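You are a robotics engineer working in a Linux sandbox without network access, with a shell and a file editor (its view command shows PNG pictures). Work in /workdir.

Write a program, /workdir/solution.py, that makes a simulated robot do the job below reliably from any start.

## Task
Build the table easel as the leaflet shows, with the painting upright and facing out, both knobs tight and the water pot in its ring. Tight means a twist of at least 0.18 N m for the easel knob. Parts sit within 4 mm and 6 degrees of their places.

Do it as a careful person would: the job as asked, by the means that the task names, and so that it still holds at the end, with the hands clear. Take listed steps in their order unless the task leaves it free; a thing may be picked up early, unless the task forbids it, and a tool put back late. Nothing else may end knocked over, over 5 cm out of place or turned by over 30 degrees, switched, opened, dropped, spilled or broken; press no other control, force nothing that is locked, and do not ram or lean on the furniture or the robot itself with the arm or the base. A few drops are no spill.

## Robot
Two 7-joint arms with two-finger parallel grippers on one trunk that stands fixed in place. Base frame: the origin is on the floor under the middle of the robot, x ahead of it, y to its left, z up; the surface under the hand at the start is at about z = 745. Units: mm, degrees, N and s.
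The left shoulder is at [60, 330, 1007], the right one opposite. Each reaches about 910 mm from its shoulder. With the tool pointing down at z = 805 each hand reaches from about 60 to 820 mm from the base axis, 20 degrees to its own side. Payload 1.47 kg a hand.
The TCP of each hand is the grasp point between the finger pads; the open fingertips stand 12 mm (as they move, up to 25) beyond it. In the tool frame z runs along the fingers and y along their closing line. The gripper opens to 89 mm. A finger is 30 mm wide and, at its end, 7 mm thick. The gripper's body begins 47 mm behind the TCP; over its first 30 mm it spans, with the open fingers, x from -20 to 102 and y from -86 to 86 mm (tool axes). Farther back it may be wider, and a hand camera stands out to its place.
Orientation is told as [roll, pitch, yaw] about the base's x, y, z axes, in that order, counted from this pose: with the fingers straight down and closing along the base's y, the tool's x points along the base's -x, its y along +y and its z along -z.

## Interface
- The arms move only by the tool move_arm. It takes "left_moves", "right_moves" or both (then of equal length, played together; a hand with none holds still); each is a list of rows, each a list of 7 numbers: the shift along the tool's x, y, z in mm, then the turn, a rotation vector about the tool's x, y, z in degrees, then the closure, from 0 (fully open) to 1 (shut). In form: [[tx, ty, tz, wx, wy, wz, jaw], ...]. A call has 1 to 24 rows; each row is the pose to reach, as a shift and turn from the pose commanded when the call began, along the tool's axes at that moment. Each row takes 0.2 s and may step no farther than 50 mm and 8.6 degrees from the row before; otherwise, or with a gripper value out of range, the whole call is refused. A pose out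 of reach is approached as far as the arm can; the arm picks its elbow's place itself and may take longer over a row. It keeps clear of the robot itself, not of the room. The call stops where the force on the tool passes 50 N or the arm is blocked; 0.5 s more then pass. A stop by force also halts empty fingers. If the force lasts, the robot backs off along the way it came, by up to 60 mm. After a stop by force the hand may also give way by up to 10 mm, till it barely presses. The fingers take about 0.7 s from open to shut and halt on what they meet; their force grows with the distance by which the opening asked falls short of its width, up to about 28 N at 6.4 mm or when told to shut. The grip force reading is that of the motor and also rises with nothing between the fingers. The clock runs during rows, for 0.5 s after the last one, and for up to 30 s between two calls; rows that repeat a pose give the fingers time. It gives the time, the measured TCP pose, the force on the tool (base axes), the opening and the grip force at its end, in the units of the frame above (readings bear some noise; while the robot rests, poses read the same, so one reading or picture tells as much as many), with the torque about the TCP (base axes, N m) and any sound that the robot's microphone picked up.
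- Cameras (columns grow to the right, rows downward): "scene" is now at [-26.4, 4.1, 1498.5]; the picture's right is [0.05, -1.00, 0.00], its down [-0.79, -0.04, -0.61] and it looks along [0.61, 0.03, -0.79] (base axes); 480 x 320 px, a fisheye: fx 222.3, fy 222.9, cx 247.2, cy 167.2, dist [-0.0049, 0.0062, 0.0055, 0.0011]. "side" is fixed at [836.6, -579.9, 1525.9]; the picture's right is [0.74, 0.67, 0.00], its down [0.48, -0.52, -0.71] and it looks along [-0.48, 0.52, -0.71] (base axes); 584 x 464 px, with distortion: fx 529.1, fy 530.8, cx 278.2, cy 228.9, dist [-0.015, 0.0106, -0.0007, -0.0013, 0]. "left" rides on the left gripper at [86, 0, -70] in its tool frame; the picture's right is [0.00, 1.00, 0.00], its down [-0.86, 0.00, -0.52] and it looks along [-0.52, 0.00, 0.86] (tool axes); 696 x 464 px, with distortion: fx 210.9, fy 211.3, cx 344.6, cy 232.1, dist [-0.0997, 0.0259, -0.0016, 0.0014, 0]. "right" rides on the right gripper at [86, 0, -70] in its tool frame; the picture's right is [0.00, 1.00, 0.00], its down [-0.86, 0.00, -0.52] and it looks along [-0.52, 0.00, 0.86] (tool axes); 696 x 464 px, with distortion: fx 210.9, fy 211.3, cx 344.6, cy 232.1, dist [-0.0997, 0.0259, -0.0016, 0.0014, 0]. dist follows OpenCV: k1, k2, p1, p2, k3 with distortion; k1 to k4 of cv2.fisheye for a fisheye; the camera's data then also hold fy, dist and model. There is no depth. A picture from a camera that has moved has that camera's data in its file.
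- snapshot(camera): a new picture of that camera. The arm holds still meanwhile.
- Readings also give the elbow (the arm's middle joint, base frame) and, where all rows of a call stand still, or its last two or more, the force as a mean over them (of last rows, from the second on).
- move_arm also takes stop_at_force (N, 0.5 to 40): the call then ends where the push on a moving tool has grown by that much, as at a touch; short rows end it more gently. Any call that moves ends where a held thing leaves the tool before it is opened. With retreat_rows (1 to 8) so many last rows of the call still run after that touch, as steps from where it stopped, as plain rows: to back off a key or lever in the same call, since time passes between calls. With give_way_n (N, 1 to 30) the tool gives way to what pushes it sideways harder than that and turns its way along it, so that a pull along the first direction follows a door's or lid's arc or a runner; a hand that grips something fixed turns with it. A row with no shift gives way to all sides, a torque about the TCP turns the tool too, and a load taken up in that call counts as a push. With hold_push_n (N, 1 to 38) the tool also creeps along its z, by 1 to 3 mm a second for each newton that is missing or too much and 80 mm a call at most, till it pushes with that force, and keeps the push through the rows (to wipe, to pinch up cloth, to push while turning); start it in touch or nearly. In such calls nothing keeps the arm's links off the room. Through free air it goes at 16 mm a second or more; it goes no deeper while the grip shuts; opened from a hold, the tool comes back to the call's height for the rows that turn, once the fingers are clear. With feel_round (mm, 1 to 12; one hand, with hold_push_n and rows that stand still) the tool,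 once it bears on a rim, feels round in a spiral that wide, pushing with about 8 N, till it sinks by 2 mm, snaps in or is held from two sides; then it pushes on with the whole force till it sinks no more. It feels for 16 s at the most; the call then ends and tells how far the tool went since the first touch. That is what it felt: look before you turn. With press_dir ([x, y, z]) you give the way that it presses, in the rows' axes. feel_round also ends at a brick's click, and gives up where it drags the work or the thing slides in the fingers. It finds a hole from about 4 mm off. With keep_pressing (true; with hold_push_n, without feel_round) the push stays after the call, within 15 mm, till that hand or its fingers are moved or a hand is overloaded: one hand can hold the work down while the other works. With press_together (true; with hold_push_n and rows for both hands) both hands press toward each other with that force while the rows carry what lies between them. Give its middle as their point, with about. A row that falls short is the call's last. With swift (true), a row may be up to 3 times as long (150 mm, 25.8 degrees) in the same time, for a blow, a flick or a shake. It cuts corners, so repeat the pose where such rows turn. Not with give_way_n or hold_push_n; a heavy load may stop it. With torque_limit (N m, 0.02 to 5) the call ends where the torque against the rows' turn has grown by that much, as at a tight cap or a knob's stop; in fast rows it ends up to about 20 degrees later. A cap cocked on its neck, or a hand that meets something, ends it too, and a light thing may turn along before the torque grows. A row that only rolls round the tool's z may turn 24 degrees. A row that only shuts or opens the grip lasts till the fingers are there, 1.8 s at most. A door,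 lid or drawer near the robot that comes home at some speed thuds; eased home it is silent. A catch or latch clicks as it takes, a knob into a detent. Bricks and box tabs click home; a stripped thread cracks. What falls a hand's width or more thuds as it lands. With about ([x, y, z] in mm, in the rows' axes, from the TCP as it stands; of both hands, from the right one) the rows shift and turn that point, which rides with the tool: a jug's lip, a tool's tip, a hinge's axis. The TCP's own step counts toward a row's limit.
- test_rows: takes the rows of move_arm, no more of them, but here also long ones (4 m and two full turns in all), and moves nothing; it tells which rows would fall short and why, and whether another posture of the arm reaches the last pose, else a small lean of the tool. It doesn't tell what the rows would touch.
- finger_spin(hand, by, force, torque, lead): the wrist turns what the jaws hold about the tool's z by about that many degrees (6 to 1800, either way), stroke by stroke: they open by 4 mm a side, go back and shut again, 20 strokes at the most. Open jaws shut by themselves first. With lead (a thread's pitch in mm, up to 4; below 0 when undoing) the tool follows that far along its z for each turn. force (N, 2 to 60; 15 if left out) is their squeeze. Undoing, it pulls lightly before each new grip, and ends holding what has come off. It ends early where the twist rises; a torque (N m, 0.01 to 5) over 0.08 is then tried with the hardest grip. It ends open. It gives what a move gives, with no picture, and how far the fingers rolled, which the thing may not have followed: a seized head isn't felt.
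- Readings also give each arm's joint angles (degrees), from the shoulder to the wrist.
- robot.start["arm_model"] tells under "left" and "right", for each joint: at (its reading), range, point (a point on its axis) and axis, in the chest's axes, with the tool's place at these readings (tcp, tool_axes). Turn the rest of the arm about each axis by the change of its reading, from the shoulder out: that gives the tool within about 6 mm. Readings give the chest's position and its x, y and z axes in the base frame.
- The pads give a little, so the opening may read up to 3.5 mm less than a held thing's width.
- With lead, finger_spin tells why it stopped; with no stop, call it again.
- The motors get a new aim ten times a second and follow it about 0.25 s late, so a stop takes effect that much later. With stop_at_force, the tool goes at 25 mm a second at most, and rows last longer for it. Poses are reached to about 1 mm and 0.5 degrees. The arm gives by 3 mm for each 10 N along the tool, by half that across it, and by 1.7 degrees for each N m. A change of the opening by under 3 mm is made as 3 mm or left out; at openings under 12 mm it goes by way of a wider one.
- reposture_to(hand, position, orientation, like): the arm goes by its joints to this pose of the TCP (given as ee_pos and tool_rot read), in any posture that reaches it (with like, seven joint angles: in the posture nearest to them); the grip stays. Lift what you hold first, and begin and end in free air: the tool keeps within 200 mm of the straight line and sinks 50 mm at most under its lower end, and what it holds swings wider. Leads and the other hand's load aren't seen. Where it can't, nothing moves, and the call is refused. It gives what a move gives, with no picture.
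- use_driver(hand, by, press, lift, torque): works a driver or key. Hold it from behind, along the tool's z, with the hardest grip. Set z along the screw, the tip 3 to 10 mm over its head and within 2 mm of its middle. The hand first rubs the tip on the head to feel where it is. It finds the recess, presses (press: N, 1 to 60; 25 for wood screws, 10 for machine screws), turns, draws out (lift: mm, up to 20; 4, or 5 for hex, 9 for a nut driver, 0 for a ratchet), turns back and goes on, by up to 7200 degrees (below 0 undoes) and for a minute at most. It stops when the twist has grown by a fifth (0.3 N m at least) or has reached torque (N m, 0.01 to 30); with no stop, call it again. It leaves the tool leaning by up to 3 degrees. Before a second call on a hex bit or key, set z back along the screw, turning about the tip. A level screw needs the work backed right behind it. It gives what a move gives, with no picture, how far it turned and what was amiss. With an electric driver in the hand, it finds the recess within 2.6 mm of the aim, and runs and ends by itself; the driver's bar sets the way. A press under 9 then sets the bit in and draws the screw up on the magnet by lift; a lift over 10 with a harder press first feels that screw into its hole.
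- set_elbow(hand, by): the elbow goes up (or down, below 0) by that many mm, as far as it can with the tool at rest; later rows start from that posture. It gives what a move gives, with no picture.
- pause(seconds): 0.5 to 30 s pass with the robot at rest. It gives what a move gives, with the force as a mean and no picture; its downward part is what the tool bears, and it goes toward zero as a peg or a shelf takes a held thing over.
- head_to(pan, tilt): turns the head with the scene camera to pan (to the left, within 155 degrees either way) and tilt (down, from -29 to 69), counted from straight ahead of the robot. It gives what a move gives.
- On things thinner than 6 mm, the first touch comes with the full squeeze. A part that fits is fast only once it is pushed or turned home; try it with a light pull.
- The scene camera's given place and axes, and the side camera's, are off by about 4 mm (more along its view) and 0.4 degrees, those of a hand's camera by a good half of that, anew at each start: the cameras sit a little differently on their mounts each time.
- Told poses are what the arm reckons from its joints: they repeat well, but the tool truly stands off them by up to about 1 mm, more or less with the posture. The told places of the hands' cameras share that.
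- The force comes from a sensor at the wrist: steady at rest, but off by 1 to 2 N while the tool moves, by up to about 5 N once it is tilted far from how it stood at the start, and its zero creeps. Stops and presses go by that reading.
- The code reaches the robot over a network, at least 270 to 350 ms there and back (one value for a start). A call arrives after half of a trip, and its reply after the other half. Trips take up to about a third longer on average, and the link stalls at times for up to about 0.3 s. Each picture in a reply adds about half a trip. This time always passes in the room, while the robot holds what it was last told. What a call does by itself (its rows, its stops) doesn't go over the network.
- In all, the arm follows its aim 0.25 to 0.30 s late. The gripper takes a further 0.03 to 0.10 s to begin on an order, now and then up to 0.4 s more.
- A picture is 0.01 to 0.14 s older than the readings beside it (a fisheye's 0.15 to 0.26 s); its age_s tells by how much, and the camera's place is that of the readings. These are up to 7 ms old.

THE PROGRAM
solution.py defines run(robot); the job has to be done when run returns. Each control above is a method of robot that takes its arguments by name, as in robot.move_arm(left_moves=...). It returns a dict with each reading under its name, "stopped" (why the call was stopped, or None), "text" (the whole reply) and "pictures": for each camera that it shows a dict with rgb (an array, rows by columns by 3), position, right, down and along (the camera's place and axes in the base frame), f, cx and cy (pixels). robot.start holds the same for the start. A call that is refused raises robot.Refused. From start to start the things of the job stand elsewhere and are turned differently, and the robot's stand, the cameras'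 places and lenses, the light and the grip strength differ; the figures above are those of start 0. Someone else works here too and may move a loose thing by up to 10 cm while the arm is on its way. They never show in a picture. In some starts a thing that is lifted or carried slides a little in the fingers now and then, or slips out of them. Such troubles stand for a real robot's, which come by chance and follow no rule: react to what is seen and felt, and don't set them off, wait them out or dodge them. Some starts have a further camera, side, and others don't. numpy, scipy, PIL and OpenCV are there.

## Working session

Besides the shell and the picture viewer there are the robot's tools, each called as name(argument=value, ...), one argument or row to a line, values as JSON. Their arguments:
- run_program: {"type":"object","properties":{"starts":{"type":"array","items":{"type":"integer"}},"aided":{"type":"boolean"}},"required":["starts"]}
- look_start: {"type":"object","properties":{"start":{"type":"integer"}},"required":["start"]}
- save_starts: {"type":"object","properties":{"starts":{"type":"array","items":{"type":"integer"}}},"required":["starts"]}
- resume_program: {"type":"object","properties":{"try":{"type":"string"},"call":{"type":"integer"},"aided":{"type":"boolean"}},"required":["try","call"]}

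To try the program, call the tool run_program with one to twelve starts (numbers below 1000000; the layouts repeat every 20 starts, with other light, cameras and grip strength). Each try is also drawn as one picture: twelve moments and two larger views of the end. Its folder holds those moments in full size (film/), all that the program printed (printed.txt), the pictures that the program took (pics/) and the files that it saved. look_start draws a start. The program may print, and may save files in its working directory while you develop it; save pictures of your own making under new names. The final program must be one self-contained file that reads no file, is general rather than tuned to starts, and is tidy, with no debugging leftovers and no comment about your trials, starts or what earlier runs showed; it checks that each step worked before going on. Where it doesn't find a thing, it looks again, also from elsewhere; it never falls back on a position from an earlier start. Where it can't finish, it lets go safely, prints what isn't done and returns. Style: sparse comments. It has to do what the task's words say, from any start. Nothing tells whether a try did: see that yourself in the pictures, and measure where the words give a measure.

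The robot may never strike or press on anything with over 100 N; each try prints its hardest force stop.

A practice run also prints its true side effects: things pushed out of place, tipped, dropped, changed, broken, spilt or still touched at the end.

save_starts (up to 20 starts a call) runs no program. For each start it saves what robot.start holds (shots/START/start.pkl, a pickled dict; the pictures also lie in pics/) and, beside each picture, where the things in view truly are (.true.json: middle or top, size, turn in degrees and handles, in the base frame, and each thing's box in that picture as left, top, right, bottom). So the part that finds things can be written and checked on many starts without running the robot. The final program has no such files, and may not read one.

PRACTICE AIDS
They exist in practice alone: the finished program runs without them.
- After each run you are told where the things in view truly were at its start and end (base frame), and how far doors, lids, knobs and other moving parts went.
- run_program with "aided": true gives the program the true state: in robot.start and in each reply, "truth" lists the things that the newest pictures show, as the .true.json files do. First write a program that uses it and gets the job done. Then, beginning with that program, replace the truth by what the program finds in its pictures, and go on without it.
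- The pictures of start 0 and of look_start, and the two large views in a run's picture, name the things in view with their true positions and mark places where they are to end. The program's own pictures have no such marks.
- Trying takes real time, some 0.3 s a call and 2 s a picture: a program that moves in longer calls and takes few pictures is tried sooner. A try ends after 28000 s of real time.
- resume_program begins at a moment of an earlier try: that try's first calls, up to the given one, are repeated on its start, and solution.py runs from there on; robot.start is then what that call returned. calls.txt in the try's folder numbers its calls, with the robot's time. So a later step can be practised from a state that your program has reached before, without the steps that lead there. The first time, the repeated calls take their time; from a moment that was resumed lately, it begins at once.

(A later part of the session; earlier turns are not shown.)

```bash
cd /workdir; wc -l runs/051_start410/calls.txt; grep -n "" runs/051_start410/calls.txt | tail -150 | cut -c1-260 | head -90
```

```text
568 runs/051_start410/calls.txt
419:419 824.6 s move_arm
420:420 826.4 s move_arm
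421:421 826.8 s snapshot
422:422 828.8 s move_arm
423:423 829.2 s snapshot
424:424 831.6 s move_arm
425:425 836.1 s move_arm
426:426 837.8 s move_arm
427:427 842.1 s move_arm
428:428 843.8 s move_arm
429:429 847.6 s move_arm
430:430 849.1 s move_arm
431:431 849.4 s snapshot
432:432 851.2 s move_arm
433:433 851.6 s snapshot
434:434 853.5 s move_arm
435:435 857.5 s move_arm
436:436 859.2 s move_arm
437:437 864.1 s move_arm
438:438 865.8 s move_arm
439:439 871.5 s move_arm
440:440 873.3 s move_arm
441:441 873.6 s snapshot
442:442 875.5 s move_arm
443:443 880.0 s move_arm
444:444 881.3 s move_arm
445:445 883.9 s move_arm
446:446 885.9 s move_arm
447:447 886.2 s snapshot
448:448 887.5 s move_arm
449:449 891.3 s move_arm
450:450 893.0 s move_arm
451:451 897.7 s move_arm
452:452 899.4 s move_arm
453:453 904.2 s move_arm
454:454 906.0 s move_arm
455:455 906.3 s snapshot
456:456 908.2 s move_arm
457:457 908.5 s snapshot
458:458 910.4 s move_arm
459:459 911.5 s move_arm
460:460 912.6 s move_arm
461:461 916.5 s move_arm
462:462 918.5 s move_arm
463:463 921.8 s move_arm
464:464 923.2 s move_arm
465:465 923.5 s snapshot
466:466 925.4 s move_arm
467:467 925.7 s snapshot
468:468 927.3 s move_arm
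469:469 932.0 s move_arm
470:470 933.6 s move_arm
471:471 939.0 s move_arm
472:472 940.6 s move_arm
473:473 946.1 s move_arm
474:474 948.2 s move_arm
475:475 948.5 s snapshot
476:476 950.4 s move_arm
477:477 950.7 s snapshot
478:478 952.5 s move_arm
479:479 956.8 s move_arm
480:480 958.5 s move_arm
481:481 962.0 s move_arm
482:482 963.5 s move_arm
483:483 967.0 s move_arm
484:484 968.8 s move_arm
485:485 969.1 s snapshot
486:486 971.0 s move_arm
487:487 971.2 s snapshot
488:488 973.9 s move_arm
489:489 977.8 s move_arm
490:490 979.5 s move_arm
491:491 982.1 s move_arm
492:492 983.2 s move_arm
493:493 987.1 s move_arm
494:494 989.3 s move_arm
495:495 989.7 s snapshot
496:496 991.7 s move_arm
497:497 992.0 s snapshot
498:498 993.8 s move_arm
499:499 997.7 s move_arm
500:500 999.2 s move_arm
501:501 1003.3 s move_arm
502:502 1004.7 s move_arm
503:503 1008.4 s move_arm
504:504 1010.2 s move_arm
505:505 1010.5 s snapshot
506:506 1012.4 s move_arm
507:507 1012.7 s snapshot
508:508 1014.1 s move_arm
```

View /workdir/runs/051_start410/film.png

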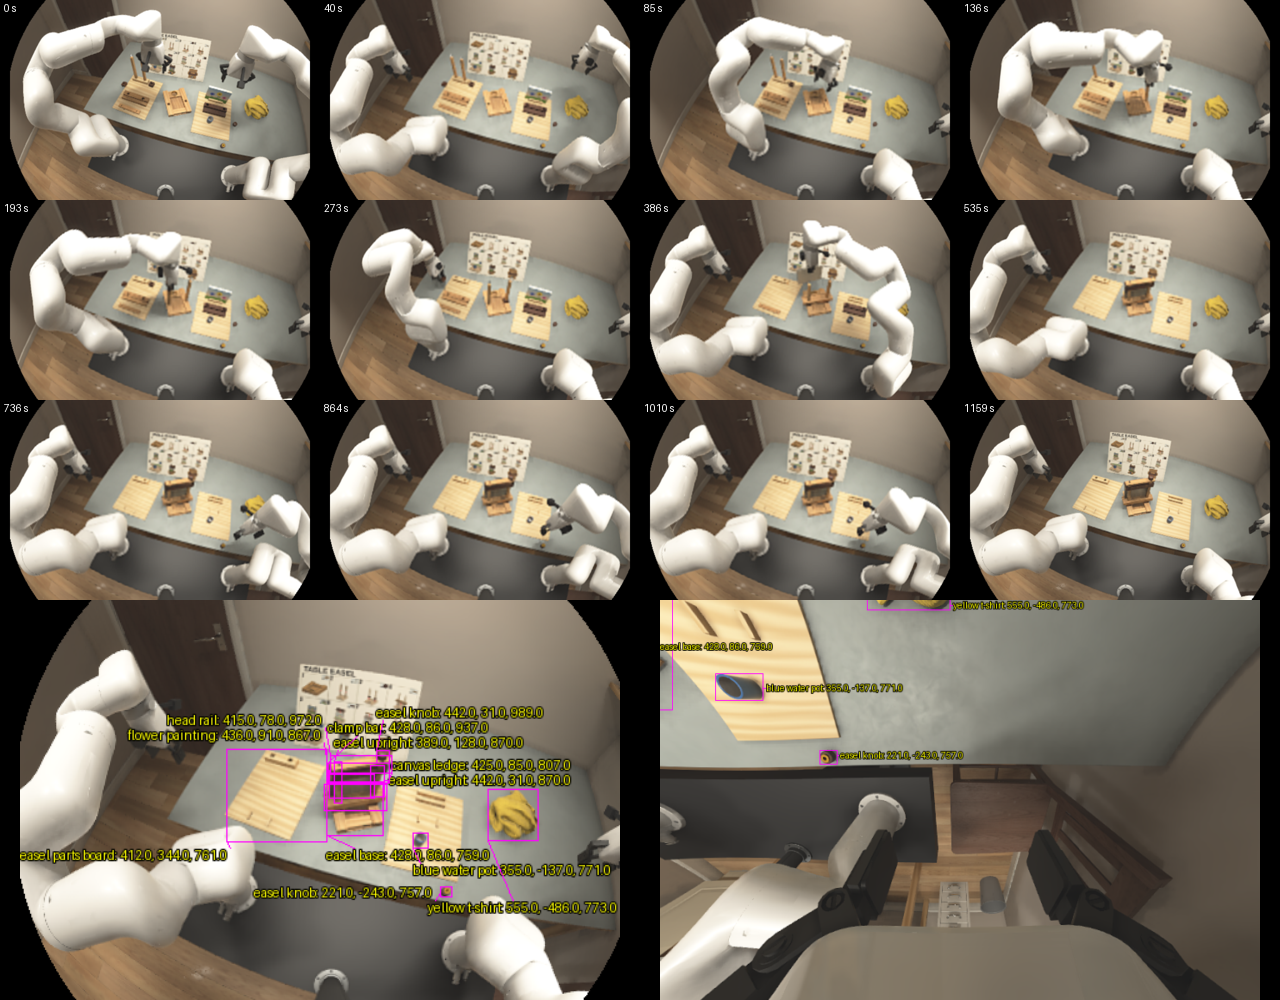

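```bash
cd /workdir; cat dev/src/h_handling.py
```

```text
# ---------------------------------------------------------------- picking up and setting down

Grasp = collections.namedtuple("Grasp", "pose width opening cost leeway", defaults=[0])


def grasps(width, places, pitches, margins=(20, 11)):
    """Grasps across a part's y. A place is x, y and the height down to which the fingers reach."""
    found = []
    for (i, (x, y, z)), pitch, yaw, (j, margin) in itertools.product(enumerate(places), pitches, (0, 180),
                                                                     enumerate(margins)):
        height = z + 15 * (np.cos(np.radians(pitch)) + abs(np.sin(np.radians(pitch))))
        pose = tool_pose([x, y, height], yaw, pitch) @ shift(z=15 - reach_of_tips(width))
        found.append(Grasp(pose, width, width + margin, 1.2 * i + 0.8 * j + abs(pitch) / 25))
    return found


def rolling_grasps(kind, quarters):
    width = np.ptp(kind.bounds[:, 1])
    return [Grasp(tool_pose(kind.middle, 0, 90 * quarters + pitch) @ shift(z=5 - reach_of_tips(width)),
                  width, width + margin, abs(pitch) / 25 + (margin < 20))
            for pitch in (0, -15, 15) for margin in (20, 11)]


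def side_grasps(width, heights):
    """Grasps for a post that lies on the table."""
    return [Grasp(tool_pose([0, 0, z], 0, pitch) @ turn(EZ, yaw) @ shift(z=beyond - reach_of_tips(width)),
                  width, width + 20, 4.0)
            for z in heights for pitch, beyond in ((50, -5), (65, -1), (80, 3)) for yaw in (0, 180)]


def lying(kind, face, lean=(0, 0, 0)):
    rest = turn(lean) @ FACES[face]
    return shift(*-apply(rest, kind.middle)[:2], -kind.lowest(rest)) @ rest


def best_face(kind, tool, width):
    """The least that is left to do once the hand has set the thing down, and on which face that is."""
    balls, choices = hand_balls(width), []
    for face, rolls in enumerate((1, 0, 9, 0, 0, 0) if kind is UPRIGHT else (0, 1, 2, 1, 2, 2)):
        pose = lying(kind, face) @ tool
        too_low = (apply(pose, balls[:, :3])[:, 2] < balls[:, 3] + np.where(balls[:, 3] > 20, 22, -4)).any()
        choices.append((20 * too_low + (1 if kind.radius < SMALL else rolls) + (1 + pose[2, 2]) / 4, face))
    return min(choices)


@functools.cache
def spare_grasps(kind, face, lean=(0, 0, 0)):
    """Grasps all over a thing that lies on that face, to shift it or to turn it over."""
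    found, cells = [], lattice(kind.hull, 2)
    for yaw in range(0, 360, 90):
        frame = turn(EZ, yaw) @ lying(kind, face, lean)
        points = apply(frame, cells)
        low, high = points.min(0) - 1, points.max(0) + 1
        places = [*lattice([box(low[0], high[0], 0, 0, 0, high[2])], 27)] + [high[2] * EZ] * bool(kind.radius < SMALL)
        for place, pitch in itertools.product(places if high[1] - low[1] < 68 else [], range(-75, 76, 15)):
            beyond = min(7, (place[2] - 1.5 - 15 * abs(np.sin(np.radians(pitch)))) / np.cos(np.radians(pitch)))
            tips = tool_pose(place, 0, pitch) @ shift(z=beyond)
            x, y, z = apply(inverse(tips), points).T
            held = y[(np.abs(x) < 14) & (np.abs(z + 16) < 15)]
            if beyond < -3 or not len(held) or np.ptp(held) < 7:
                continue
            width, area = np.ptp(held) + 2, 2 * min((held < held.min() + 3.9).sum(), (held > held.max() - 3.9).sum())
            tool = inverse(frame) @ tips @ shift(0, (held.min() + held.max()) / 2, -reach_of_tips(width))
            balls = hand_balls(width + 20)
            if area > 60 and (gap_to(kind.hull, apply(tool, balls[:, :3])) > balls[:, 3] + 3).all():
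                cost = (8 * best_face(kind, tool, width)[0] + length(place - (low + high) / 2) / 25 + abs(pitch) / 40
                        + 400 / area)
                found += [Grasp(tool, width, width + margin, cost + extra) for margin, extra in ((20, 0), (10, 1))]
    return sorted(found, key=lambda grasp: grasp.cost)


def rescue_grasps(kind, face, up):
    """Sets of grasps, each more far-fetched than the last. With leeway, the fingers make their own room."""
    small, lean = kind.radius < SMALL, tuple(turn_vector(aligning(apply(FACES[face], up), EZ)))
    special = rolling_grasps(kind, face) if face and small else BY_THE_WALL if kind is RISER else []
    yield special + spare_grasps(kind, face)
    for way in [lean, *circle(18, 0, 4 * small)]:
        yield spare_grasps(kind, face, tuple(way))
    for leeway in (16, 30):
        yield [grasp._replace(leeway=leeway) for grasp in spare_grasps(kind, face, lean)]


FACES = [turn(EY, -90 * quarters) for quarters in range(4)] + [turn(EX, 90), turn(EX, -90)]
PITCHES = (0, -12, 12, -25, 25)
BY_THE_WALL = [grasp._replace(pose=about((0, 12, 19), turn(EX, roll)) @ grasp.pose, cost=grasp.cost + abs(roll) / 4)
               for grasp in grasps(8, [(0, 12, 16)], (38, -38, 52, -52), (7,)) for roll in (0, -16, 16)]
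GRASPS = {UPRIGHT: grasps(15, [(0, 0, 180)], PITCHES, (26,)) + side_grasps(15, (150, 110, 185)),
          RISER: grasps(32, [(0, 0, 5), (0, 0, 12), (9, 0, 5)], PITCHES),
          LEDGE: grasps(56, [(0, -10, 4), (0, -10, 10)], PITCHES),
          PAINTING: grasps(13, [(0, 0, 86)], PITCHES, (26,)),
          CLAMP: grasps(26, [(0, 0, 20)], PITCHES),
          RAIL: grasps(24, [(0, 0, -3), (0, 0, 2)], PITCHES),
          KNOB: grasps(28, [(0, 0, 6), (0, 0, 11)], (0,)),
          POT: grasps(34, [(0, 0, 18)], (0, -15, 15, -25, 25, 35))}


class Handler(Bench):
    def pick_costs(self, arm, thing, grasp):
        """How awkward the grasp is for each of the thing's like turns."""
        tools = [thing.pose @ alike @ grasp.pose for alike in thing.kind.alike]
        ways = [[tool @ shift(z=-back) for back in (0, 12, 30, 65)] + [raised(tool, 45)] for tool in tools]
        lean, opening = np.array([1 + tool[2, 2] for tool in tools]), max(grasp.opening - grasp.leeway, 0)
        balls = np.unique(np.r_[hand_balls(opening), hand_balls(min(opening, grasp.width))], axis=0)
        failures = np.array([sum(angle_between(tool, other) < 20 for other in thing.failed_grasps) for tool in tools])
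        return self.awkwardness(arm, ways, balls, thing).max(1) + 4 * lean + 2 * failures ** 4

    def place_costs(self, arm, thing, grasp, step):
        """For each of the thing's like turns, how awkward the step is, and how far above its seat the hand ends."""
        way = np.array([self.base.pose @ shift(*offset) @ step.seat for offset in step.way])
        tools = way @ np.array(thing.kind.alike)[:, None] @ grasp.pose
        costs = np.maximum.accumulate(self.awkwardness(arm, tools, hand_balls(grasp.width + 12), thing), axis=1)
        costs = costs + np.where(step.way[:, 2] > step.slide, 1000, 0.025 * step.way[:, 2])
        return costs.min(1), step.way[costs.argmin(1), 2]

    def choose(self, thing, choices, step=None):
        """The easiest way to take the thing: its cost, the arm, the grasp and the thing's like turn."""
        best = np.inf, self.arms[0], GRASPS[thing.kind][0], np.eye(4)
        for grasp, arm in itertools.product(sorted(choices, key=lambda grasp: grasp.cost), self.arms):
            if grasp.cost < best[0]:
                costs = self.pick_costs(arm, thing, grasp) + grasp.cost + ramp(arm.side * thing.middle[1], 0, -200)
                if step and costs.min() < min(best[0], 100):
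                    costs = costs + self.place_costs(arm, thing, grasp, step)[0].min()
                if costs.min() < best[0]:
                    best = costs.min(), arm, grasp, thing.kind.alike[costs.argmin()]
        return best

    def plan(self, thing, step):
        """How to take the thing, and whether that lets the step follow at once."""
        kind = thing.kind
        if kind in (RISER, RAIL) and tilt_of(thing.pose) > 120:
            thing.pose = thing.pose @ about(kind.middle, turn(EX, 180))
        thing.pose = max(thing.pose @ kind.alike, key=lambda pose: pose[2, 0])
        face = int(np.argmax([turned[2, :3] @ thing.pose[2, :3] for turned in FACES]))
        direct = self.choose(thing, GRASPS[kind] if face == 0 or kind is UPRIGHT else [], step)
        tightness = self.pick_costs(direct[1], thing, direct[2]).min() + 50 * (len(thing.failed_grasps) >= 2)
        if direct[0] < 100 and tightness < 9:
            return *direct, True
        for choices in rescue_grasps(kind, face, thing.pose[2, :3]):
            spare = self.choose(thing, choices)
            if min(direct[0], spare[0]) < 100:
                break
        return (*direct, True) if direct[0] < 100 and tightness < spare[0] + 3 else (*spare, False)

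    def inspect(self, thing, step):
        """Looks closely at the thing with the hand that is likely to take it."""
        for _ in range(2):
            middle, (_, arm, grasp, alike, _) = thing.middle, self.plan(thing, step)
            views = self.locate(arm, thing, lean_and_yaw(thing.pose @ alike @ grasp.pose)[3])
            if length(thing.middle - middle) < 50:
                break
        return views

    def fetch(self, thing, step, views):
        """Picks the thing up for the step, or lays it where it can be picked up for it."""
        kind, others = thing.kind, outlines(self.standing(thing))
        cost, arm, grasp, alike, ready = self.plan(thing, step)
        if cost >= 100:
            raise Mishap(f"no hand can get at the {kind.name}")
        thing.pose, arm.opening = thing.pose @ alike, grasp.opening
        self.travel(arm, thing.pose @ grasp.pose @ shift(z=-65))
        views = views + [arm.look()]
        thing.pose = levelled(best_fit(kind, [thing.pose], views, others, slack(3, 3)), views, others).pose
        if likeness(kind, thing.pose, views[-1:], others)[0] < 0.4 * thing.merit:
            raise Mishap(f"the {kind.name} has moved")
        tool = thing.pose @ grasp.pose
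        arm.go(tool @ shift(z=-55))
        arm.go(tool, step=5, stop_at_force=5)
        if distance(arm.pose, tool) < 4:
            arm.grip(0)
        held = abs(arm.read("width") + 0.5 - grasp.width) < (3.5 if ready else 7)
        if held:
            stray = shift(*(inverse(tool) @ arm.pose)[:3, 3] * [1, 0, 1])
            clearness = arm.take(thing, inverse(grasp.pose @ stray), others)
            held = clearness > 0.6 * thing.merit or kind.radius < SMALL or thing.failed_grasps
        if not held:
            arm.let_go(grasp.opening, arm.aim @ shift(z=-65))
            thing.failed_grasps.append(tool)
            raise Mishap(f"the fingers missed the {kind.name}")
        thing.fallen, thing.failed_grasps = False, []
        self.lift(arm)
        if not ready:
            self.lay_ready(arm)

    def lift(self, arm):
        """Lifts the load clear of what is round it. If it slides instead, it is put back."""
        kind, start, hold, width = arm.load.kind, arm.aim, arm.hold, arm.read("width")
        slants = np.r_[[EZ], circle(0.6, 1)][:1 if kind in (UPRIGHT, PAINTING) else None]
        heights, lifts = np.arange(0, 250, 10), []
        for slant in slants:
            way = np.array([shift(*height * slant) @ start for height in heights])
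            gaps = np.minimum(self.gaps(arm, way, self.cover(arm))[0].min(1), 6)
            end = np.argmax((heights > 30 + 0.4 * kind.radius) * (1 + (gaps > 0)))
            narrowing = (np.maximum.accumulate(gaps) - gaps)[:end].max()
            lifts.append((narrowing + 6 * length(slant[:2]) + 20 * (arm.posture(way[:end])[2].max() >= 1), way[end]))
        arm.go(min(lifts, key=lambda lift: lift[0])[1], step=12)
        arm.look()
        if abs(arm.read("width") - width) > 3 or distance(hold, arm.hold) > 20:
            arm.go(start, step=3, stop_at_force=2.5)
            arm.load.fallen = True
            arm.let_go(width + 20, arm.aim @ shift(z=-50))
            raise Mishap(f"the {kind.name} slid in the fingers")

    def free_spot(self, arm, face, sweep):
        """A frame with room for the load on that face, for the hand in these poses and, if it can be, for a regrasp."""
        rest, cover, hand = lying(arm.load.kind, face), self.cover(arm), hand_balls(min(arm.read("width") + 30, OPEN))
        tool, regrasp = rest @ inverse(arm.hold), raised(rest @ spare_grasps(arm.load.kind, face)[0].pose, 6)
        best, least = None, 100
        for spot in self.spots:
            far = length(spot[:2] - [430, 0]) / 250 + length((spot - arm.load.middle)[:2]) / 400
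            if far < least:
                frames = np.array([[flat(spot, yaw)] for yaw in range(0, 360, 30)])
                costs = (self.awkwardness(arm, frames @ [raised(tool, 12), raised(tool, 50)], cover).max(1) + far
                         + self.awkwardness(arm, frames @ [raised(pose, 6) for pose in (tool, *sweep)], hand).max(1)
                         + np.min([self.awkwardness(any_arm, frames[:, 0] @ regrasp, hand) for any_arm in self.arms],
                                  axis=0, initial=6))
                if costs.min() < least:
                    best, least = frames[costs.argmin(), 0], costs.min()
        if best is None:
            raise Mishap(f"there is no room to lay the {arm.load.kind.name} down")
        return best

    def lay_ready(self, arm):
        """Lays the load on a free spot. A small thing that lies wrong is rolled upright between the fingertips."""
        thing, kind, width = arm.load, arm.load.kind, arm.read("width")
        face = best_face(kind, inverse(arm.hold), width)[1]
        rolls = face if kind.radius < SMALL and face < 3 and arm.hold[1, 1] > 0.9 else 0

        def arc(start, end, height):
            return [tool_pose(height * EZ, 0, pitch) @ shift(z=3 - reach_of_tips(width))
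                    for pitch in np.linspace(start, end, int(abs(end - start) / 7.5) + 2)]

        def height(face):
            return apply(lying(kind, face), kind.middle)[2]

        clear = max(16, height(0) + 1, height(1) + 1)
        spot = self.free_spot(arm, face, arc(-32, 58, clear)[::3] if rolls else ())
        rest = spot @ lying(kind, face)
        self.travel(arm, raised(rest, 50) @ inverse(arm.hold))
        arm.look()
        arm.feel(raised(rest, 25))
        arm.feel(raised(rest, -12))
        pitch = -np.degrees(np.arcsin(arm.aim[:3, 2] @ spot[:3, 0]))
        for left in range(rolls, 0, -1):
            arm.grip(width + 7)
            arm.go(*spot @ (arc(pitch, -32, clear + 1) + arc(-32, -32, height(left))))
            arm.grip(0)
            arm.go(*spot @ (arc(-32, 58, clear + 10) + arc(58, 58, clear)))
            pitch = 58
        arm.let_go(width + 14, raised(arm.aim @ shift(z=-40), 20))
        thing.pose = spot @ lying(kind, face - rolls)
```

```bash
cd /workdir; cat dev/src/i_steps.py
```

```text
# ---------------------------------------------------------------- the leaflet's steps

TRIES, TIGHT, FIRM, STROKE = 18, 0.18, 0.255, 155.0


class Step:
    """A part's seat on the base and its way there. It may slide down the last of the way by itself."""

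    def __init__(self, kind, place, method, *corners, slide=0.0):
        self.kind, self.seat, self.method, self.slide = kind, shift(*place), method, slide
        corners = np.array((corners or ((0, 0, STUD_TIP + 22 - place[2]),)) + ((0, 0, 0),), float)
        legs = zip(corners, corners[1:])
        self.way = np.concatenate([np.linspace(a, b, int(length(b - a) / 12) + 2) for a, b in legs])
        self.over_studs = corners[0, 2] + place[2] > STUD_TIP
        self.part, self.misses = None, 0


def persist(action, *arguments):
    """Repeats an action till it tells that it is done."""
    reason = "the part could not be taken as needed"
    for _ in range(TRIES):
        try:
            if action(*arguments):
                return
        except Mishap as mishap:
            reason = str(mishap)
            print(f"Held up: {reason}.")
    raise Defeat(reason)


class Builder(Handler):
    def steps(self):
        uprights = [upright.middle for upright in self.loose(UPRIGHT)]
        sides = sorted(SIDES, key=lambda s: -sum(length(apply(self.base.pose, s * SPAN * EX) - p) for p in uprights))
        return ([Step(UPRIGHT, (s * SPAN, SOCKET_Y, 6), self.stand_in_socket, (0, 0, 45)) for s in sides]
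                + [Step(RISER, (s * SPAN, SOCKET_Y, 28), self.thread, slide=175) for s in sides]
                + [Step(LEDGE, (0, SOCKET_Y, 50), self.thread, slide=150),
                   Step(PAINTING, (0, SOCKET_Y - 21.3, 62), self.stand_in_groove, (0, -45, 30), (0, 0, 22)),
                   Step(CLAMP, (0, SOCKET_Y, 173), self.thread),
                   Step(RAIL, (0, SOCKET_Y, 222), self.thread)]
                + [Step(KNOB, (s * SPAN, SOCKET_Y, 232), self.screw_on) for s in sides]
                + [Step(POT, (0, RING_Y, 6), self.set_in_ring, (0, 0, 45))])

    def build(self):
        persist(self.survey)
        for step in self.steps():
            persist(self.attempt, step)

    def attempt(self, step):
        if not self.base.merit:
            self.trace_base(self.overview())
        if not any(arm.load for arm in self.arms):
            part = step.part or self.pick_out(step)
            felt_home, step.part, step.misses = step.part, None, 0
            views = self.inspect(part, step)
            if felt_home and self.accept(part, step):
                return True
            self.fetch(part, step, views)
        return any(self.deliver(arm, step) for arm in self.arms if arm.load)

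    def pick_out(self, step):
        if sum(part.merit > 0 for part in self.loose(step.kind)) + len(self.built_in(step.kind)) < KIT[step.kind]:
            self.take_stock(Chart(self.overview(), *AREA), [step.kind], fallen=True)
        if not self.loose(step.kind):
            raise Mishap(f"no {step.kind.name} is to be seen")
        home = (self.base.pose @ step.seat)[:3, 3]
        part = min(self.loose(step.kind), key=lambda part: (part.tries // 2, length(part.middle - home)))
        part.tries += 1
        return part

    def deliver(self, arm, step):
        part, width = arm.load, arm.read("width")
        costs, heights = self.place_costs(arm, part, Grasp(inverse(arm.hold), width, width, 0), step)
        ill_held = abs(width - GRASPS[part.kind][0].width) > 4 or step.misses >= 2 and part.kind is not PAINTING
        if costs.min() >= 100 or ill_held:
            self.lay_ready(arm)
            return False
        seat, height = step.seat @ part.kind.alike[costs.argmin()], heights[costs.argmin()]
        ready = self.base.pose @ shift(*step.way[0]) @ seat
        offsets = (-40, 55), (-40, -55), (20, 60), (20, -60), (-90, 50), (-90, -50), (70, 60), (70, -60)
        stations = [ready @ inverse(arm.hold) @ shift(*offset) for offset in offsets]
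        views = self.look_from(arm, stations, 1 + step.over_studs)
        self.travel(arm, ready @ inverse(arm.hold))
        views.append(arm.look())
        if not self.check_base(views):
            raise Mishap("the base has moved")
        if abs(arm.read("width") - width) > 3:
            raise Mishap(f"the {part.kind.name} has slid in the fingers")
        if step.over_studs:
            self.check_studs(views)
        top = arm.aim[2, 3] + 30 * (not step.over_studs)
        try:
            step.misses += 1
            step.method(arm, raised(self.base.pose @ seat, height))
            arm.load, step.part = None, part
        finally:
            if not arm.load:
                arm.grip(width + 12)
            arm.go(raised(arm.aim, top - arm.aim[2, 3]), step=15)
        part.pose = self.base.pose @ seat
        seen = self.view_seat(arm, part, step)
        if seen and part.kind in (KNOB, PAINTING) and self.draw_home(arm, part, step):
            seen = self.view_seat(arm, part, step)
        if not seen or not self.accept(part, step):
            raise Mishap(f"the {part.kind.name} is not seen on its seat")
        return True

    def view_seat(self, arm, part, step):
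        """Looks from above and from the front where the part has stayed. Tells whether it shows there."""
        views, arm.opening = [arm.look()], OPEN
        views += self.look_from(arm, [shift(*self.base.pose[:3, 1] * y) @ arm.aim for y in (-110, -70, 90)], 1)
        self.check_base(views)
        others, play = outlines(self.standing(part)), 40 * (part.kind is PAINTING)
        starts = [self.base.pose @ step.seat @ shift(x) for x in range(-play, play + 1, 2)]
        seen = best_fit(part.kind, starts, views, others, slack(1.5, 1.5))
        rival = polish(seen, views, others)
        seen = rival if rival.merit > 1.25 * seen.merit else seen
        part.pose = seen.pose
        return seen.merit > LIKELY

    def accept(self, part, step):
        """Counts the part as built in if it is on its seat. Only the painting is free to sit beside it."""
        error = inverse(self.base.pose @ step.seat) @ part.pose
        offset = (apply(error, part.kind.middle) - part.kind.middle) / (2.5 if part.kind is PAINTING else 7, 6, 6)
        turned = abs(wrap(yaw_of(error), 360 / part.kind.fold))
        if np.abs(offset).max() < 1 and tilt_of(error) < 4.5 + 150 / part.kind.radius and turned < 20:
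            part.seat = step.seat
            self.move_base(self.base.pose)
        return part.seat is not None

    @staticmethod
    def enter(arm, mouth, depth, scatter):
        """Lowers the load through a narrow mouth; where it bears on the rim, lifts it and tries beside."""
        clear = 10
        for offset in np.r_[np.zeros((1, 3)), scatter * circle(1, 0, 6)[[1, 4, 0, 3, 2, 5]]]:
            aimed = mouth @ shift(*offset)
            arm.put(raised(aimed, clear + 3), raised(aimed, clear))
            left = arm.feel(raised(aimed, -depth))
            if left < 2:
                return
            clear = max(left - depth, 0) + 3
            arm.go(raised(arm.aim, 5))
        raise Mishap(f"the {arm.load.kind.name} does not go in")

    @staticmethod
    def press_home(arm, home, force=4.0):
        """Lowers the load till it bears. That also tells how deep it sits in the fingers."""
        if (arm.pose @ arm.hold - home)[2, 3] > 20:
            arm.feel(raised(home, 10), 6, 5)
        above = arm.feel(raised(home, -18), force) - 18
        if not -16 < above < 9:
            raise Mishap(f"the {arm.load.kind.name} does not come to rest on its seat")
        arm.hold = inverse(arm.pose) @ raised(arm.pose @ arm.hold, -above)

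    def stand_in_socket(self, arm, home):
        """Dips a corner of the foot into the socket, draws it into the socket's corner and rights the upright."""
        mouth = raised(home, 22)

        def leaning(corner, lean, out, up):
            outward = mouth[:3, :3] @ unit(corner)
            tipped = about(apply(mouth, corner), turn(np.cross(EZ, outward), lean))
            return shift(*out * outward + up * EZ) @ tipped @ mouth

        def dip(out, up):
            arm.feel(at(9, out, up), 2)
            return apply(arm.aim @ arm.hold, corner)[2] - mouth[2, 3]

        corners = circle(10.6, 0)[1::2]
        tools = [leaning(corner, 9, 0, 0) @ inverse(arm.hold) for corner in corners]
        corner = corners[self.awkwardness(arm, tools, hand_balls(15)).argmin()]
        at = functools.partial(leaning, corner)
        for doubt in (2.5, 4.5, 6, 4.5):
            arm.put(at(9, -doubt - 1, 18), at(9, -doubt - 1, 12))
            up = dip(-doubt - 1, -6)
            arm.put(at(9, 0, up), at(9, doubt, up))
            up = dip(doubt, up - 2.5)
            arm.put(*[at(lean, doubt, up) for lean in (6, 3, 1, 0)])
            if arm.feel(at(0, doubt - 1.5, up - 6), 3) < 2:
                return self.press_home(arm, raised(home, up + 4))
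            arm.go(raised(arm.aim, 12))
        raise Mishap("the upright does not go into its socket")

    def over_tips(self, kind, home):
        """The pose in which the part's holes meet the tips of the studs, as they lean."""
        tips = np.array([apply(inverse(home) @ upright.pose, [0, 0, 237.5]) for upright in self.built_in(UPRIGHT)])
        if kind.radius < SPAN:
            return home @ shift(*tips[length(tips).argmin()])
        return home @ flat(tips.mean(0) - 5 * (kind is CLAMP) * EZ, wrap(heading(tips[1] - tips[0]), 180))

    def thread(self, arm, home):
        kind = arm.load.kind
        self.enter(arm, self.over_tips(kind, home), 8, 1.5 if kind is RAIL else 4)
        if kind in (CLAMP, RAIL):
            self.press_home(arm, home)
        elif arm.feel(home, 6, 5) > 4:
            raise Mishap(f"the {kind.name} sticks on the upright")

    def stand_in_groove(self, arm, home):
        """Feels the height of the ledge's lip with the painting, then sets it down behind the lip."""
        on_lip = home @ shift(0, -12, 8)
        arm.put(raised(on_lip, 18), step=12)
        self.press_home(arm, on_lip, 2)
        arm.put(raised(on_lip, 17))
        arm.aim = blend(arm.aim, arm.pose, 0.7)
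        self.enter(arm, raised(home, 9), 7, 2.4 * EY)
        self.press_home(arm, home)

    def set_in_ring(self, arm, home):
        self.enter(arm, raised(home, 14), 9, 1.6)
        self.press_home(arm, home, 3)

    def screw_on(self, arm, home):
        """Feels the rail's height with the knob, sets the knob on its stud and turns it, stroke by stroke."""
        knob, on_rail = arm.load, placed(home, apply(self.built_in(RAIL)[0].pose, [0, 0, 10]))
        arm.put(raised(on_rail, 32), raised(on_rail, 12))
        self.press_home(arm, on_rail, 2.5)
        arm.put(raised(on_rail, 25))
        self.enter(arm, self.over_tips(KNOB, home), 5, 1.5)
        foot = (arm.pose @ arm.hold)[:3, 3]
        lean, twists = (foot - home[:3, 3]) * [1, 1, 0], []
        for stroke in range(26):
            start = flat(foot - lean * min(stroke / 4, 1), arm.bearing(foot) + 260) @ GRASPS[KNOB][0].pose
            arm.grip(42)
            back = -80 - arm.roll
            arm.spin(np.clip(back + wrap(turn_vector(inverse(arm.aim) @ start)[2] - back), -170, 170), 22)
            arm.go(start @ shift(z=min(1 + stroke * STROKE / 360, 6)))
            rest = arm.read("moment")[2]
            arm.grip(0)
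            if arm.read("width") < 22:
                knob.merit = 0
                raise Mishap("the knob is no longer on its stud")
            # Fingers that slip on a seated knob still tighten it a little with each brisk stroke.
            if arm.spin(STROKE, 22, 1.0, torque_limit=FIRM + 0.025 if twists else 0.1) or twists:
                slips = sum(felt > 0.8 * TIGHT for felt in twists)
                twists.append(self.tighten(arm, rest))
                if max(twists) > max(FIRM - 0.022 * slips, TIGHT):
                    print(f"A knob is tightened with {max(twists):.2f} N m.")
                    return
        raise Defeat("the knob does not get tight")

    @staticmethod
    def tighten(arm, rest):
        """Turns on by small steps, over which the fingers may slip. Tells the greatest twist that was felt."""
        twists = [arm.read("moment")[2] - rest]
        while max(twists) < FIRM and len(twists) < 12 and arm.roll < 150:
            arm.spin(4.5, 2)
            twists.append(arm.read("moment")[2] - rest)
        return max(twists)

    def draw_home(self, arm, part, step):
        """A knob may lean with its upright, and the painting may stand aside: draws it over. Tells whether it did."""
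        kind, home = part.kind, self.base.pose @ step.seat
        stray = (part.middle - apply(home, kind.middle)) * [1, 1, 0]
        if kind is PAINTING:
            stray, least, lift, tool = home[:3, 0] * (home[:3, 0] @ stray), 1.3, 3, home @ inverse(arm.hold)
        else:
            least, lift, tool = 2.3, 0, flat(home[:3, 3], arm.bearing(part.middle) + 180) @ GRASPS[KNOB][0].pose
        if not least < length(stray) < 9:
            return False
        start, clear, opening = shift(*stray) @ tool, 30 + 0.45 * kind.radius, GRASPS[kind][0].width + 20
        arm.opening = opening
        self.travel(arm, raised(start, clear))
        arm.go(start, step=5, stop_at_force=5)
        arm.grip(0)
        arm.go(raised(start, lift), raised(tool, lift), tool, step=1, stop_at_force=5)
        arm.let_go(opening, raised(tool, clear))
        return True

    def withdraw(self):
        """Sets down what is still held and takes both hands away."""
        for arm in sorted(self.arms, key=lambda arm: -distance(arm.aim, arm.aside)):
            with contextlib.suppress(Mishap):
                if arm.load:
                    self.lay_ready(arm)
            with contextlib.suppress(Mishap):
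                if arm.load:
                    height = arm.aim[2, 3] - TABLE
                    arm.go(raised(arm.aim, -height), step=4, stop_at_force=3)
                    arm.let_go(arm.read("width") + 12, placed(arm.aim, [*arm.aim[:2, 3], TABLE + height]))
            try:
                self.park(arm)
            except Mishap:
                arm.go(raised(arm.aim, max(OVERHEAD - arm.aim[2, 3], 1)), step=5, stop_at_force=4)


def run(robot):
    cv2.setNumThreads(1)
    builder = Builder(robot)
    try:
        builder.build()
        print("The easel is built.")
    except (Defeat, Mishap) as trouble:
        missing = [kind.name for kind in list(KIT)[1:] for _ in range(KIT[kind] - len(builder.built_in(kind)))]
        print(f"Stopped, as {trouble}. Not in place: {', '.join(missing)}.")
    finally:
        builder.withdraw()
```

```bash
cd /workdir; cat dev/src/e_search.py
```

```text
# ---------------------------------------------------------------- finding things on the table

SURE, LIKELY = 0.58, 0.14


def nearest_views(views, point, count):
    showing = [view for view in views if view.shows(point[None])[0]]
    return sorted(showing, key=lambda view: length(view.eye - point))[:count]


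def overlap(kind, pose, thing):
    return (gap_to(thing.kind.hull, apply(inverse(thing.pose) @ pose, kind.cells)) < 1).mean()


def outlines(things):
    return [(thing.kind, thing.pose) for thing in things]


def at_ends(points):
    """The foot and the stud are all that tells a lying upright from other long edges."""
    return np.abs(points[:, 2] - 105) > 104


def brass_seen(pose, view):
    """How much brass shows at a knob: where its bush is, lying so, and elsewhere."""
    middle = apply(pose, KNOB.middle)
    facing = placed(aligning(EZ, unit(view.eye - middle)), middle)
    bush = apply(inverse(facing) @ pose, BUSH[~KNOB.hides(BUSH, apply(inverse(pose), view.eye))])
    near = (length(HALO[:, None, :2] - bush[:, :2]) < 3.5).any(1)
    return [view.match(YELLOW, apply(facing, HALO[chosen])).sum() for chosen in (near, ~near)]


def likeness(kind, pose, views, others=()):
    """How like the thing the views look there (0 to 1), and the weight of the evidence for just this pose."""
    (share, shown), credit = agreement(kind, pose, views, others), 0
    if kind is UPRIGHT and tilt_of(pose) > 30:
        share *= 0.5 + 0.5 * ramp(agreement(kind, pose, views, others, at_ends)[0], 0.2, 0.6)
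    if kind is KNOB and pose[2, 3] < TABLE + 70:
        # A knob's outline is much the same any way up; its bush tells how it lies.
        meant, stray = np.sum([(0, 0)] + [brass_seen(pose, view) for view in views], axis=0)
        share *= 1 - 0.5 * ramp(stray - 0.15 * meant, 1, 8)
        credit = 0.3 * ramp(meant - 2 * stray, 1, 12)
    matches = np.concatenate([view.match(colour, apply(pose, points)) for view in views
                              for colour, points in kind.painted(apply(inverse(pose), view.eye))] + [[0.3]])
    merit = credit + (1 - credit) * share * (0.3 + 0.7 * matches.mean())
    return merit, shown * (share - 0.35) + 2 * (matches - 0.3).sum() * (not isinstance(kind.paint, int))


def best_fit(kind, poses, views, others, freedom=slack(5, 6)):
    poses = [fit(kind, pose, views, freedom, (4, 2.5, 1.5), others) for pose in poses]
    rated = np.array([likeness(kind, pose, views, others) for pose in poses])
    best = rated[:, 1].argmax()
    return Thing(kind, poses[best], rated[best, 0])


def levelled(thing, views, others, rests=()):
    """The thing lying level, as it is or in one of the rests, unless the views clearly show that it leans."""
    kind, up = thing.kind, thing.pose[:3, np.abs(thing.pose[2, :3]).argmax()]
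    poses = [about(thing.middle, aligning(up, np.sign(up[2]) * EZ)) @ thing.pose]
    poses += [flat(thing.middle + z * EZ, yaw) @ rest @ shift(*-kind.middle)
              for rest in rests for yaw in np.arange(0, kind.period(rest), 30) for z in (-2, 3)]
    poses = [fit(kind, pose, views, slack(5, 0.05 + 8 * np.abs(pose[2, :3])), (4, 2.5), others) for pose in poses]
    level = best_fit(kind, poses, views, others, slack(3, 0.1))
    return level if level.merit > 0.9 * thing.merit else thing


def polish(thing, views, others):
    """Fits from the thing's pose and from a little beside it, till that leads nowhere else."""
    kind, fallen, nudges = thing.kind, thing.fallen, [np.eye(4)]
    for axis, side in itertools.product(np.eye(3), SIDES):
        lever = length(np.cross(kind.points - kind.middle, axis)).max()
        nudges += [shift(*8 * side * axis), about(kind.middle, turn(axis, side * min(400 / lever, 28)))]
    sight = unit(thing.middle - np.mean([view.eye for view in views], axis=0))
    starts = [shift(*depth * sight) @ thing.pose for depth in (0, -20, -10, 10, 20)]
    vertical = np.eye(3)[np.abs(thing.pose[2, :3]).argmax()]
    reverse = about(kind.middle, turn(vertical, kind.period(thing.pose) / 2))
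    rolls = [about(kind.middle, turn(EX, angle) @ turn(EZ, end)) for angle in range(0, 360, 45) for end in (0, 180)
             if fallen and kind in (LEDGE, CLAMP, RAIL)]
    thing = best_fit(kind, starts + [thing.pose @ reverse], views, others)
    for _ in range(4):
        starts = [thing.pose @ nudge for nudge in nudges]
        while rolls:
            starts.append(fit(kind, thing.pose @ rolls.pop(), views, slack(6, 8), (10, 6), others))
        if kind is UPRIGHT and tilt_of(thing.pose) > 30:
            starts += [sweep(kind, [pose @ shift(z=first + i / 2) for i in range(80)], views, others, at_ends)
                       for pose in (thing.pose, thing.pose @ reverse) for first in range(-100, 100, 40)]
        before, thing = thing, best_fit(kind, starts, views, others)
        if thing.merit < before.merit + 0.01:
            break
    thing = levelled(thing, views, others, kind.rests if kind.fold == ROUND else ())
    return Thing(kind, thing.pose, thing.merit, fallen)


def has_room(thing, others):
    return (thing.kind.lowest(thing.pose) > TABLE - 12
            and all(overlap(thing.kind, thing.pose, other) < 0.15 for other in others if isinstance(other.kind, Kind)))


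def borrows_edges(thing, views, others):
    """Whether much of the thing's outline only lies on the outlines of other things."""
    def pixels(view, part):
        points = apply(part.pose, part.kind.outline(apply(inverse(part.pose), view.eye))[0])
        return view.project(points[view.shows(points)])

    shared = [[False]]
    for view in views:
        taken = [pixels(view, other) for other in others if isinstance(other.kind, Kind)] + [[(0, 0)]]
        shared.append(KDTree(np.concatenate(taken)).query(pixels(view, thing))[0] < 1.8)
    return np.concatenate(shared).mean() > 0.44


def grades(values):
    return np.clip(15 * values + 0.5, 0, 15).astype(np.uint8)


class Chart:
    """Edges and colours of several views, laid over one another on level sheets above the table.

    A sheet has a layer for each colour, one for upright edges and one for each direction of level edges.
    """

    CELL, STEP, UPRIGHT, LEVEL, TURNS = 3.0, 4.0, 9, 10, 16

    def __init__(self, views, low, high):
        self.views, self.low, self.sheets = views, np.array(low, float), {}
        self.size = 4 * np.ceil((np.array(high) - low) / self.CELL / 4).astype(int)
        self.sights = [self.sight(view) for view in views]
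        top = np.uint8(self.sheet(0)[GREY] + self.sheet(0)[PALE] > 8)
        top = cv2.morphologyEx(top, cv2.MORPH_OPEN, np.ones((7, 7)))
        self.top = cv2.fillConvexPoly(top, cv2.convexHull(cv2.findNonZero(top)), 1) if top.any() else top + 1

    @staticmethod
    def sight(view):
        """A picture of brightness, of tint, and of where the hand and its load leave the sight free."""
        height, width = view.rgb.shape[:2]
        pixels = np.stack(np.meshgrid(np.arange(3.5, width, 8), np.arange(3.5, height, 8)), -1)
        free = view.shows(view.eye + 400 * view.rays(pixels)).reshape(pixels.shape[:2]).astype(np.float32)
        red, green, blue = cv2.split(cv2.GaussianBlur(view.tones.astype(np.float32), (0, 0), 0.6))
        return (1000 * cv2.merge([green, 1.7 * (red - blue), cv2.resize(free, (width, height))])).astype(np.int16)

    def sheet(self, height):
        level = round(height / self.STEP)
        if level not in self.sheets:
            self.sheets[level] = self.lay(TABLE + level * self.STEP)
        return self.sheets[level]

    def lay(self, z):
        cells = self.low + self.CELL * (4 * np.moveaxis(np.indices(self.size // 4), 0, -1) + 1.5)
        points = np.dstack([cells, np.full(cells.shape[:2], z)])
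        total, level, upright, colours = 0.3, 0, 0, 0
        for view, sight in zip(self.views, self.sights):
            ray = points - view.eye
            grid, way, weight = (cv2.resize(np.float32(part), None, fx=4, fy=4)
                                 for part in (view.project(points), unit(ray[..., :2]), (400 / length(ray)) ** 3))
            *tones, free = cv2.split(cv2.remap(sight, grid, None, cv2.INTER_LINEAR))
            weight *= free > 990
            tensor = sum((cv2.Scharr(tone, cv2.CV_32F, 0, 1) + 1j * cv2.Scharr(tone, cv2.CV_32F, 1, 0)) ** 2
                         for tone in tones)
            edges = tensor * (-weight / (np.abs(tensor) + 2800 ** 2))
            total, level = total + weight, level + edges
            upright = upright + (edges * (way[..., 0] - 1j * way[..., 1]) ** 2).real
            colours = colours + weight[..., None] * cv2.remap(view.colours, grid, None, cv2.INTER_NEAREST)
        edges = [upright] + [(level * np.complex64(np.exp(-2j * np.pi * i / self.TURNS))).real
                             for i in range(self.TURNS)]
        edges = [grades(layer / total) for layer in edges]
        return ([grades(layer / (255 * total)) for layer in cv2.split(colours)]
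                + [(layer + cv2.dilate(layer, None) + 1) // 2 for layer in edges])

    def marks(self, kind, rest):
        """What the sheets should show of a thing lying so: groups of marks, each a point, a layer and a direction."""
        if kind is UPRIGHT and tilt_of(rest) > 30:
            halves = np.split(apply(rest, np.linspace(5 * EZ, 205 * EZ, 16)), 2)
            return ([[(point + [0, 8 * side, 4], self.LEVEL, 0) for point in half for side in SIDES] for half in halves]
                    + [[(point, OAK, None) for point in half] for half in halves])
        eye = apply(inverse(rest), [1, 2, 9000])
        points, tangents = kind.outline(eye)
        points, tangents = apply(rest, points), tangents @ rest[:3, :3].T
        below = (length(points[:, None, :2] - points[:, :2]) < 0.7 * kind.spacing) & (points[:, 2:] < points[:, 2] - 2)
        level = (np.abs(tangents[:, 2]) < 0.5) & ~below.any(1) & (points[:, 2] < 150)
        lengthwise = np.abs(tangents[:, 0]) > 0.7
        groups = [[(point, self.LEVEL, heading(tangent)) for point, tangent in zip(points[chosen], tangents[chosen])]
                  for chosen in (level & lengthwise, level & ~lengthwise)]
        upright = apply(rest, kind.points[np.abs(kind.tangents @ rest[2, :3]) > 0.99])
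        groups.append([(point - EZ * (point[2] % 40), self.UPRIGHT, None) for point in upright if point[2] > 80])
        groups.append([(point - EZ * (point[2] > 40) * wrap(point[2], 40), colour, None)
                       for colour, spots in kind.painted(eye) for point in apply(rest, spots)])
        choose = np.random.default_rng(0).permutation
        return [[group[i] for i in choose(len(group))[:17]] for group in groups if group]

    def gather(self, marks, yaw, lift):
        """For each cell, how well the marks are borne out if the thing lies there."""
        total = np.zeros(self.size, np.uint8)
        offsets = np.round(apply(turn(EZ, yaw), [mark[0] for mark in marks])[:, :2] / self.CELL).astype(int)
        windows = np.c_[np.maximum(-offsets, 0), np.maximum(offsets, 0), np.maximum(self.size - np.abs(offsets), 0)]
        for (point, layer, way), (a, b, c, d, h, w) in zip(marks, windows.tolist()):
            layer += 0 if way is None else round((way + yaw) / 180 * self.TURNS) % self.TURNS
            total[a:a + h, b:b + w] += self.sheet(point[2] + lift)[layer][c:c + h, d:d + w]
        return cv2.LUT(total, np.float32(np.log(np.arange(256) / (15 * len(marks)) + 0.1)))

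    def guesses(self, kind, known, fallen):
        """Poses at the places that look most like the thing, the best first."""
        rests = kind.rests if fallen or kind.radius < SMALL else kind.rests[:1]
        lifts = {BOARD: (0,), RACK: (8,)}.get(kind, (0, 8, 16, 28, 40) if fallen else (0, 8, 16))
        found = []
        for rest in rests:
            rest = shift(*-apply(rest, kind.middle)[:2], -kind.lowest(rest)) @ rest
            period = kind.period(rest)
            yaws = np.linspace(0, period, int(np.ceil(period * min(kind.radius, 150) / 340)), endpoint=False)
            groups, trials = self.marks(kind, rest), list(itertools.product(yaws, lifts))
            best, which = np.full(self.size, -99, np.float32), np.zeros(self.size, np.int16)
            for index, trial in enumerate(trials):
                score = sum(self.gather(marks, *trial) for marks in groups)
                which[score > best] = index
                best = np.maximum(best, score)
            best = np.exp(best / len(groups)) * self.top
            for _ in range(14 + 14 * fallen):
                i, j = np.unravel_index(best.argmax(), best.shape)
                yaw, lift = trials[which[i, j]]
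                place = [*self.low + self.CELL * np.array([i, j]), TABLE + lift]
                found.append((float(best[i, j]), flat(place, yaw) @ rest))
                best[max(i - 7, 0):i + 8, max(j - 7, 0):j + 8] = 0
        return [pose for _, pose in sorted(found, key=lambda guess: -guess[0])
                if all(overlap(kind, pose, thing) < 0.15 + 0.2 * fallen for thing in known)]

    def find(self, kind, count, known, fallen=False):
        """The things of this kind that the views show, besides the known ones. Fallen ones may lie any way."""
        guesses, found = self.guesses(kind, known, fallen), []
        for _ in range(count + 4 + 4 * fallen):
            if not guesses or sum(thing.merit > SURE for thing in found) >= count:
                break
            middle = apply(guesses[0], kind.middle)
            views = nearest_views(self.views, middle, 4)
            poses = [pose for pose in guesses if length(apply(pose, kind.middle) - middle) < 16]
            poses += [about(middle, turn(EZ, 180)) @ pose for pose in poses if kind.period(pose) == 360]
            thing = best_fit(kind, poses, views, outlines(known))
            thing.fallen = fallen
            if fallen and thing.merit > LIKELY or kind is RACK:
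                thing = polish(thing, views, outlines(known))
                thing.merit *= not borrows_edges(thing, views, known)
            found += [thing] * bool(has_room(thing, known))
            guesses = [guess for guess in guesses if length(apply(guess, kind.middle) - middle) >= 16
                       and (thing.merit < SURE or overlap(kind, guess, thing) < 0.15)]
        things = []
        for thing in sorted(found, key=lambda thing: -thing.merit):
            if thing.merit > LIKELY and has_room(thing, things):
                things.append(thing)
        return things[:count]

    def bare_spots(self):
        """Places on the table's top, well in from its edge."""
        inner = cv2.erode(self.top, np.ones((45, 45)), borderValue=0)
        return [np.r_[self.low + self.CELL * 16 * cell, TABLE] for cell in np.argwhere(inner[::16, ::16])]

    def cloth(self):
        """A cover for the large yellow patches, which are not of the kit."""
        patches = cv2.morphologyEx(np.uint8(self.sheet(32)[YELLOW] > 8), cv2.MORPH_OPEN, np.ones((15, 15)))
        places = self.low + self.CELL * (6 * np.argwhere(patches[3::6, 3::6]) + 3)
        cover = [square(x, y, 40, 0, 75) for x, y in places]
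        return [Thing(Obstacle(cover), shift(z=TABLE))] if cover else []


def find_leaflet(views):
    """The leaflet leans behind the kit: its foot is a long step from the table's grey up to white."""
    points = lattice([box(500, 980, -600, 600, TABLE, TABLE)], 3).reshape(160, 400, 3)
    steps, total = 0, 0.5
    for view in views:
        pixels = np.float32(view.project(points))
        tones, grey = np.log(np.maximum(view.sample(pixels), 5)), cv2.remap(view.colours[..., GREY], pixels, None, 1)
        shown = view.shows(points)
        shown &= np.roll(shown, 5, 0) & np.roll(shown, -3, 0)
        rise = cv2.dilate((np.roll(tones, -1, 0) - np.roll(tones, 1, 0)).min(2), np.ones((3, 1)))
        steps, total = steps + shown * (ramp(rise, 0.02, 0.12) * np.roll(grey, 5, 0) / 255 - 0.2), total + shown
    found = []
    for yaw in np.arange(-40, 41, 1.5):
        end = np.round(70 * turn(EZ, yaw)[1::-1, 1]).astype(int)
        line = cv2.line(np.zeros((141, 141)), (70 - end).tolist(), (70 + end).tolist(), 1)
        score = cv2.filter2D(steps / total, -1, line / line.sum(), borderType=cv2.BORDER_CONSTANT)
        found.append((score.max(), yaw, score.argmax()))
    score, yaw, cell = max(found)
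    return [Thing(LEAFLET, flat(points.reshape(-1, 3)[cell], yaw - 90) @ turn(EX, 62))] if score > 0.15 else []
```

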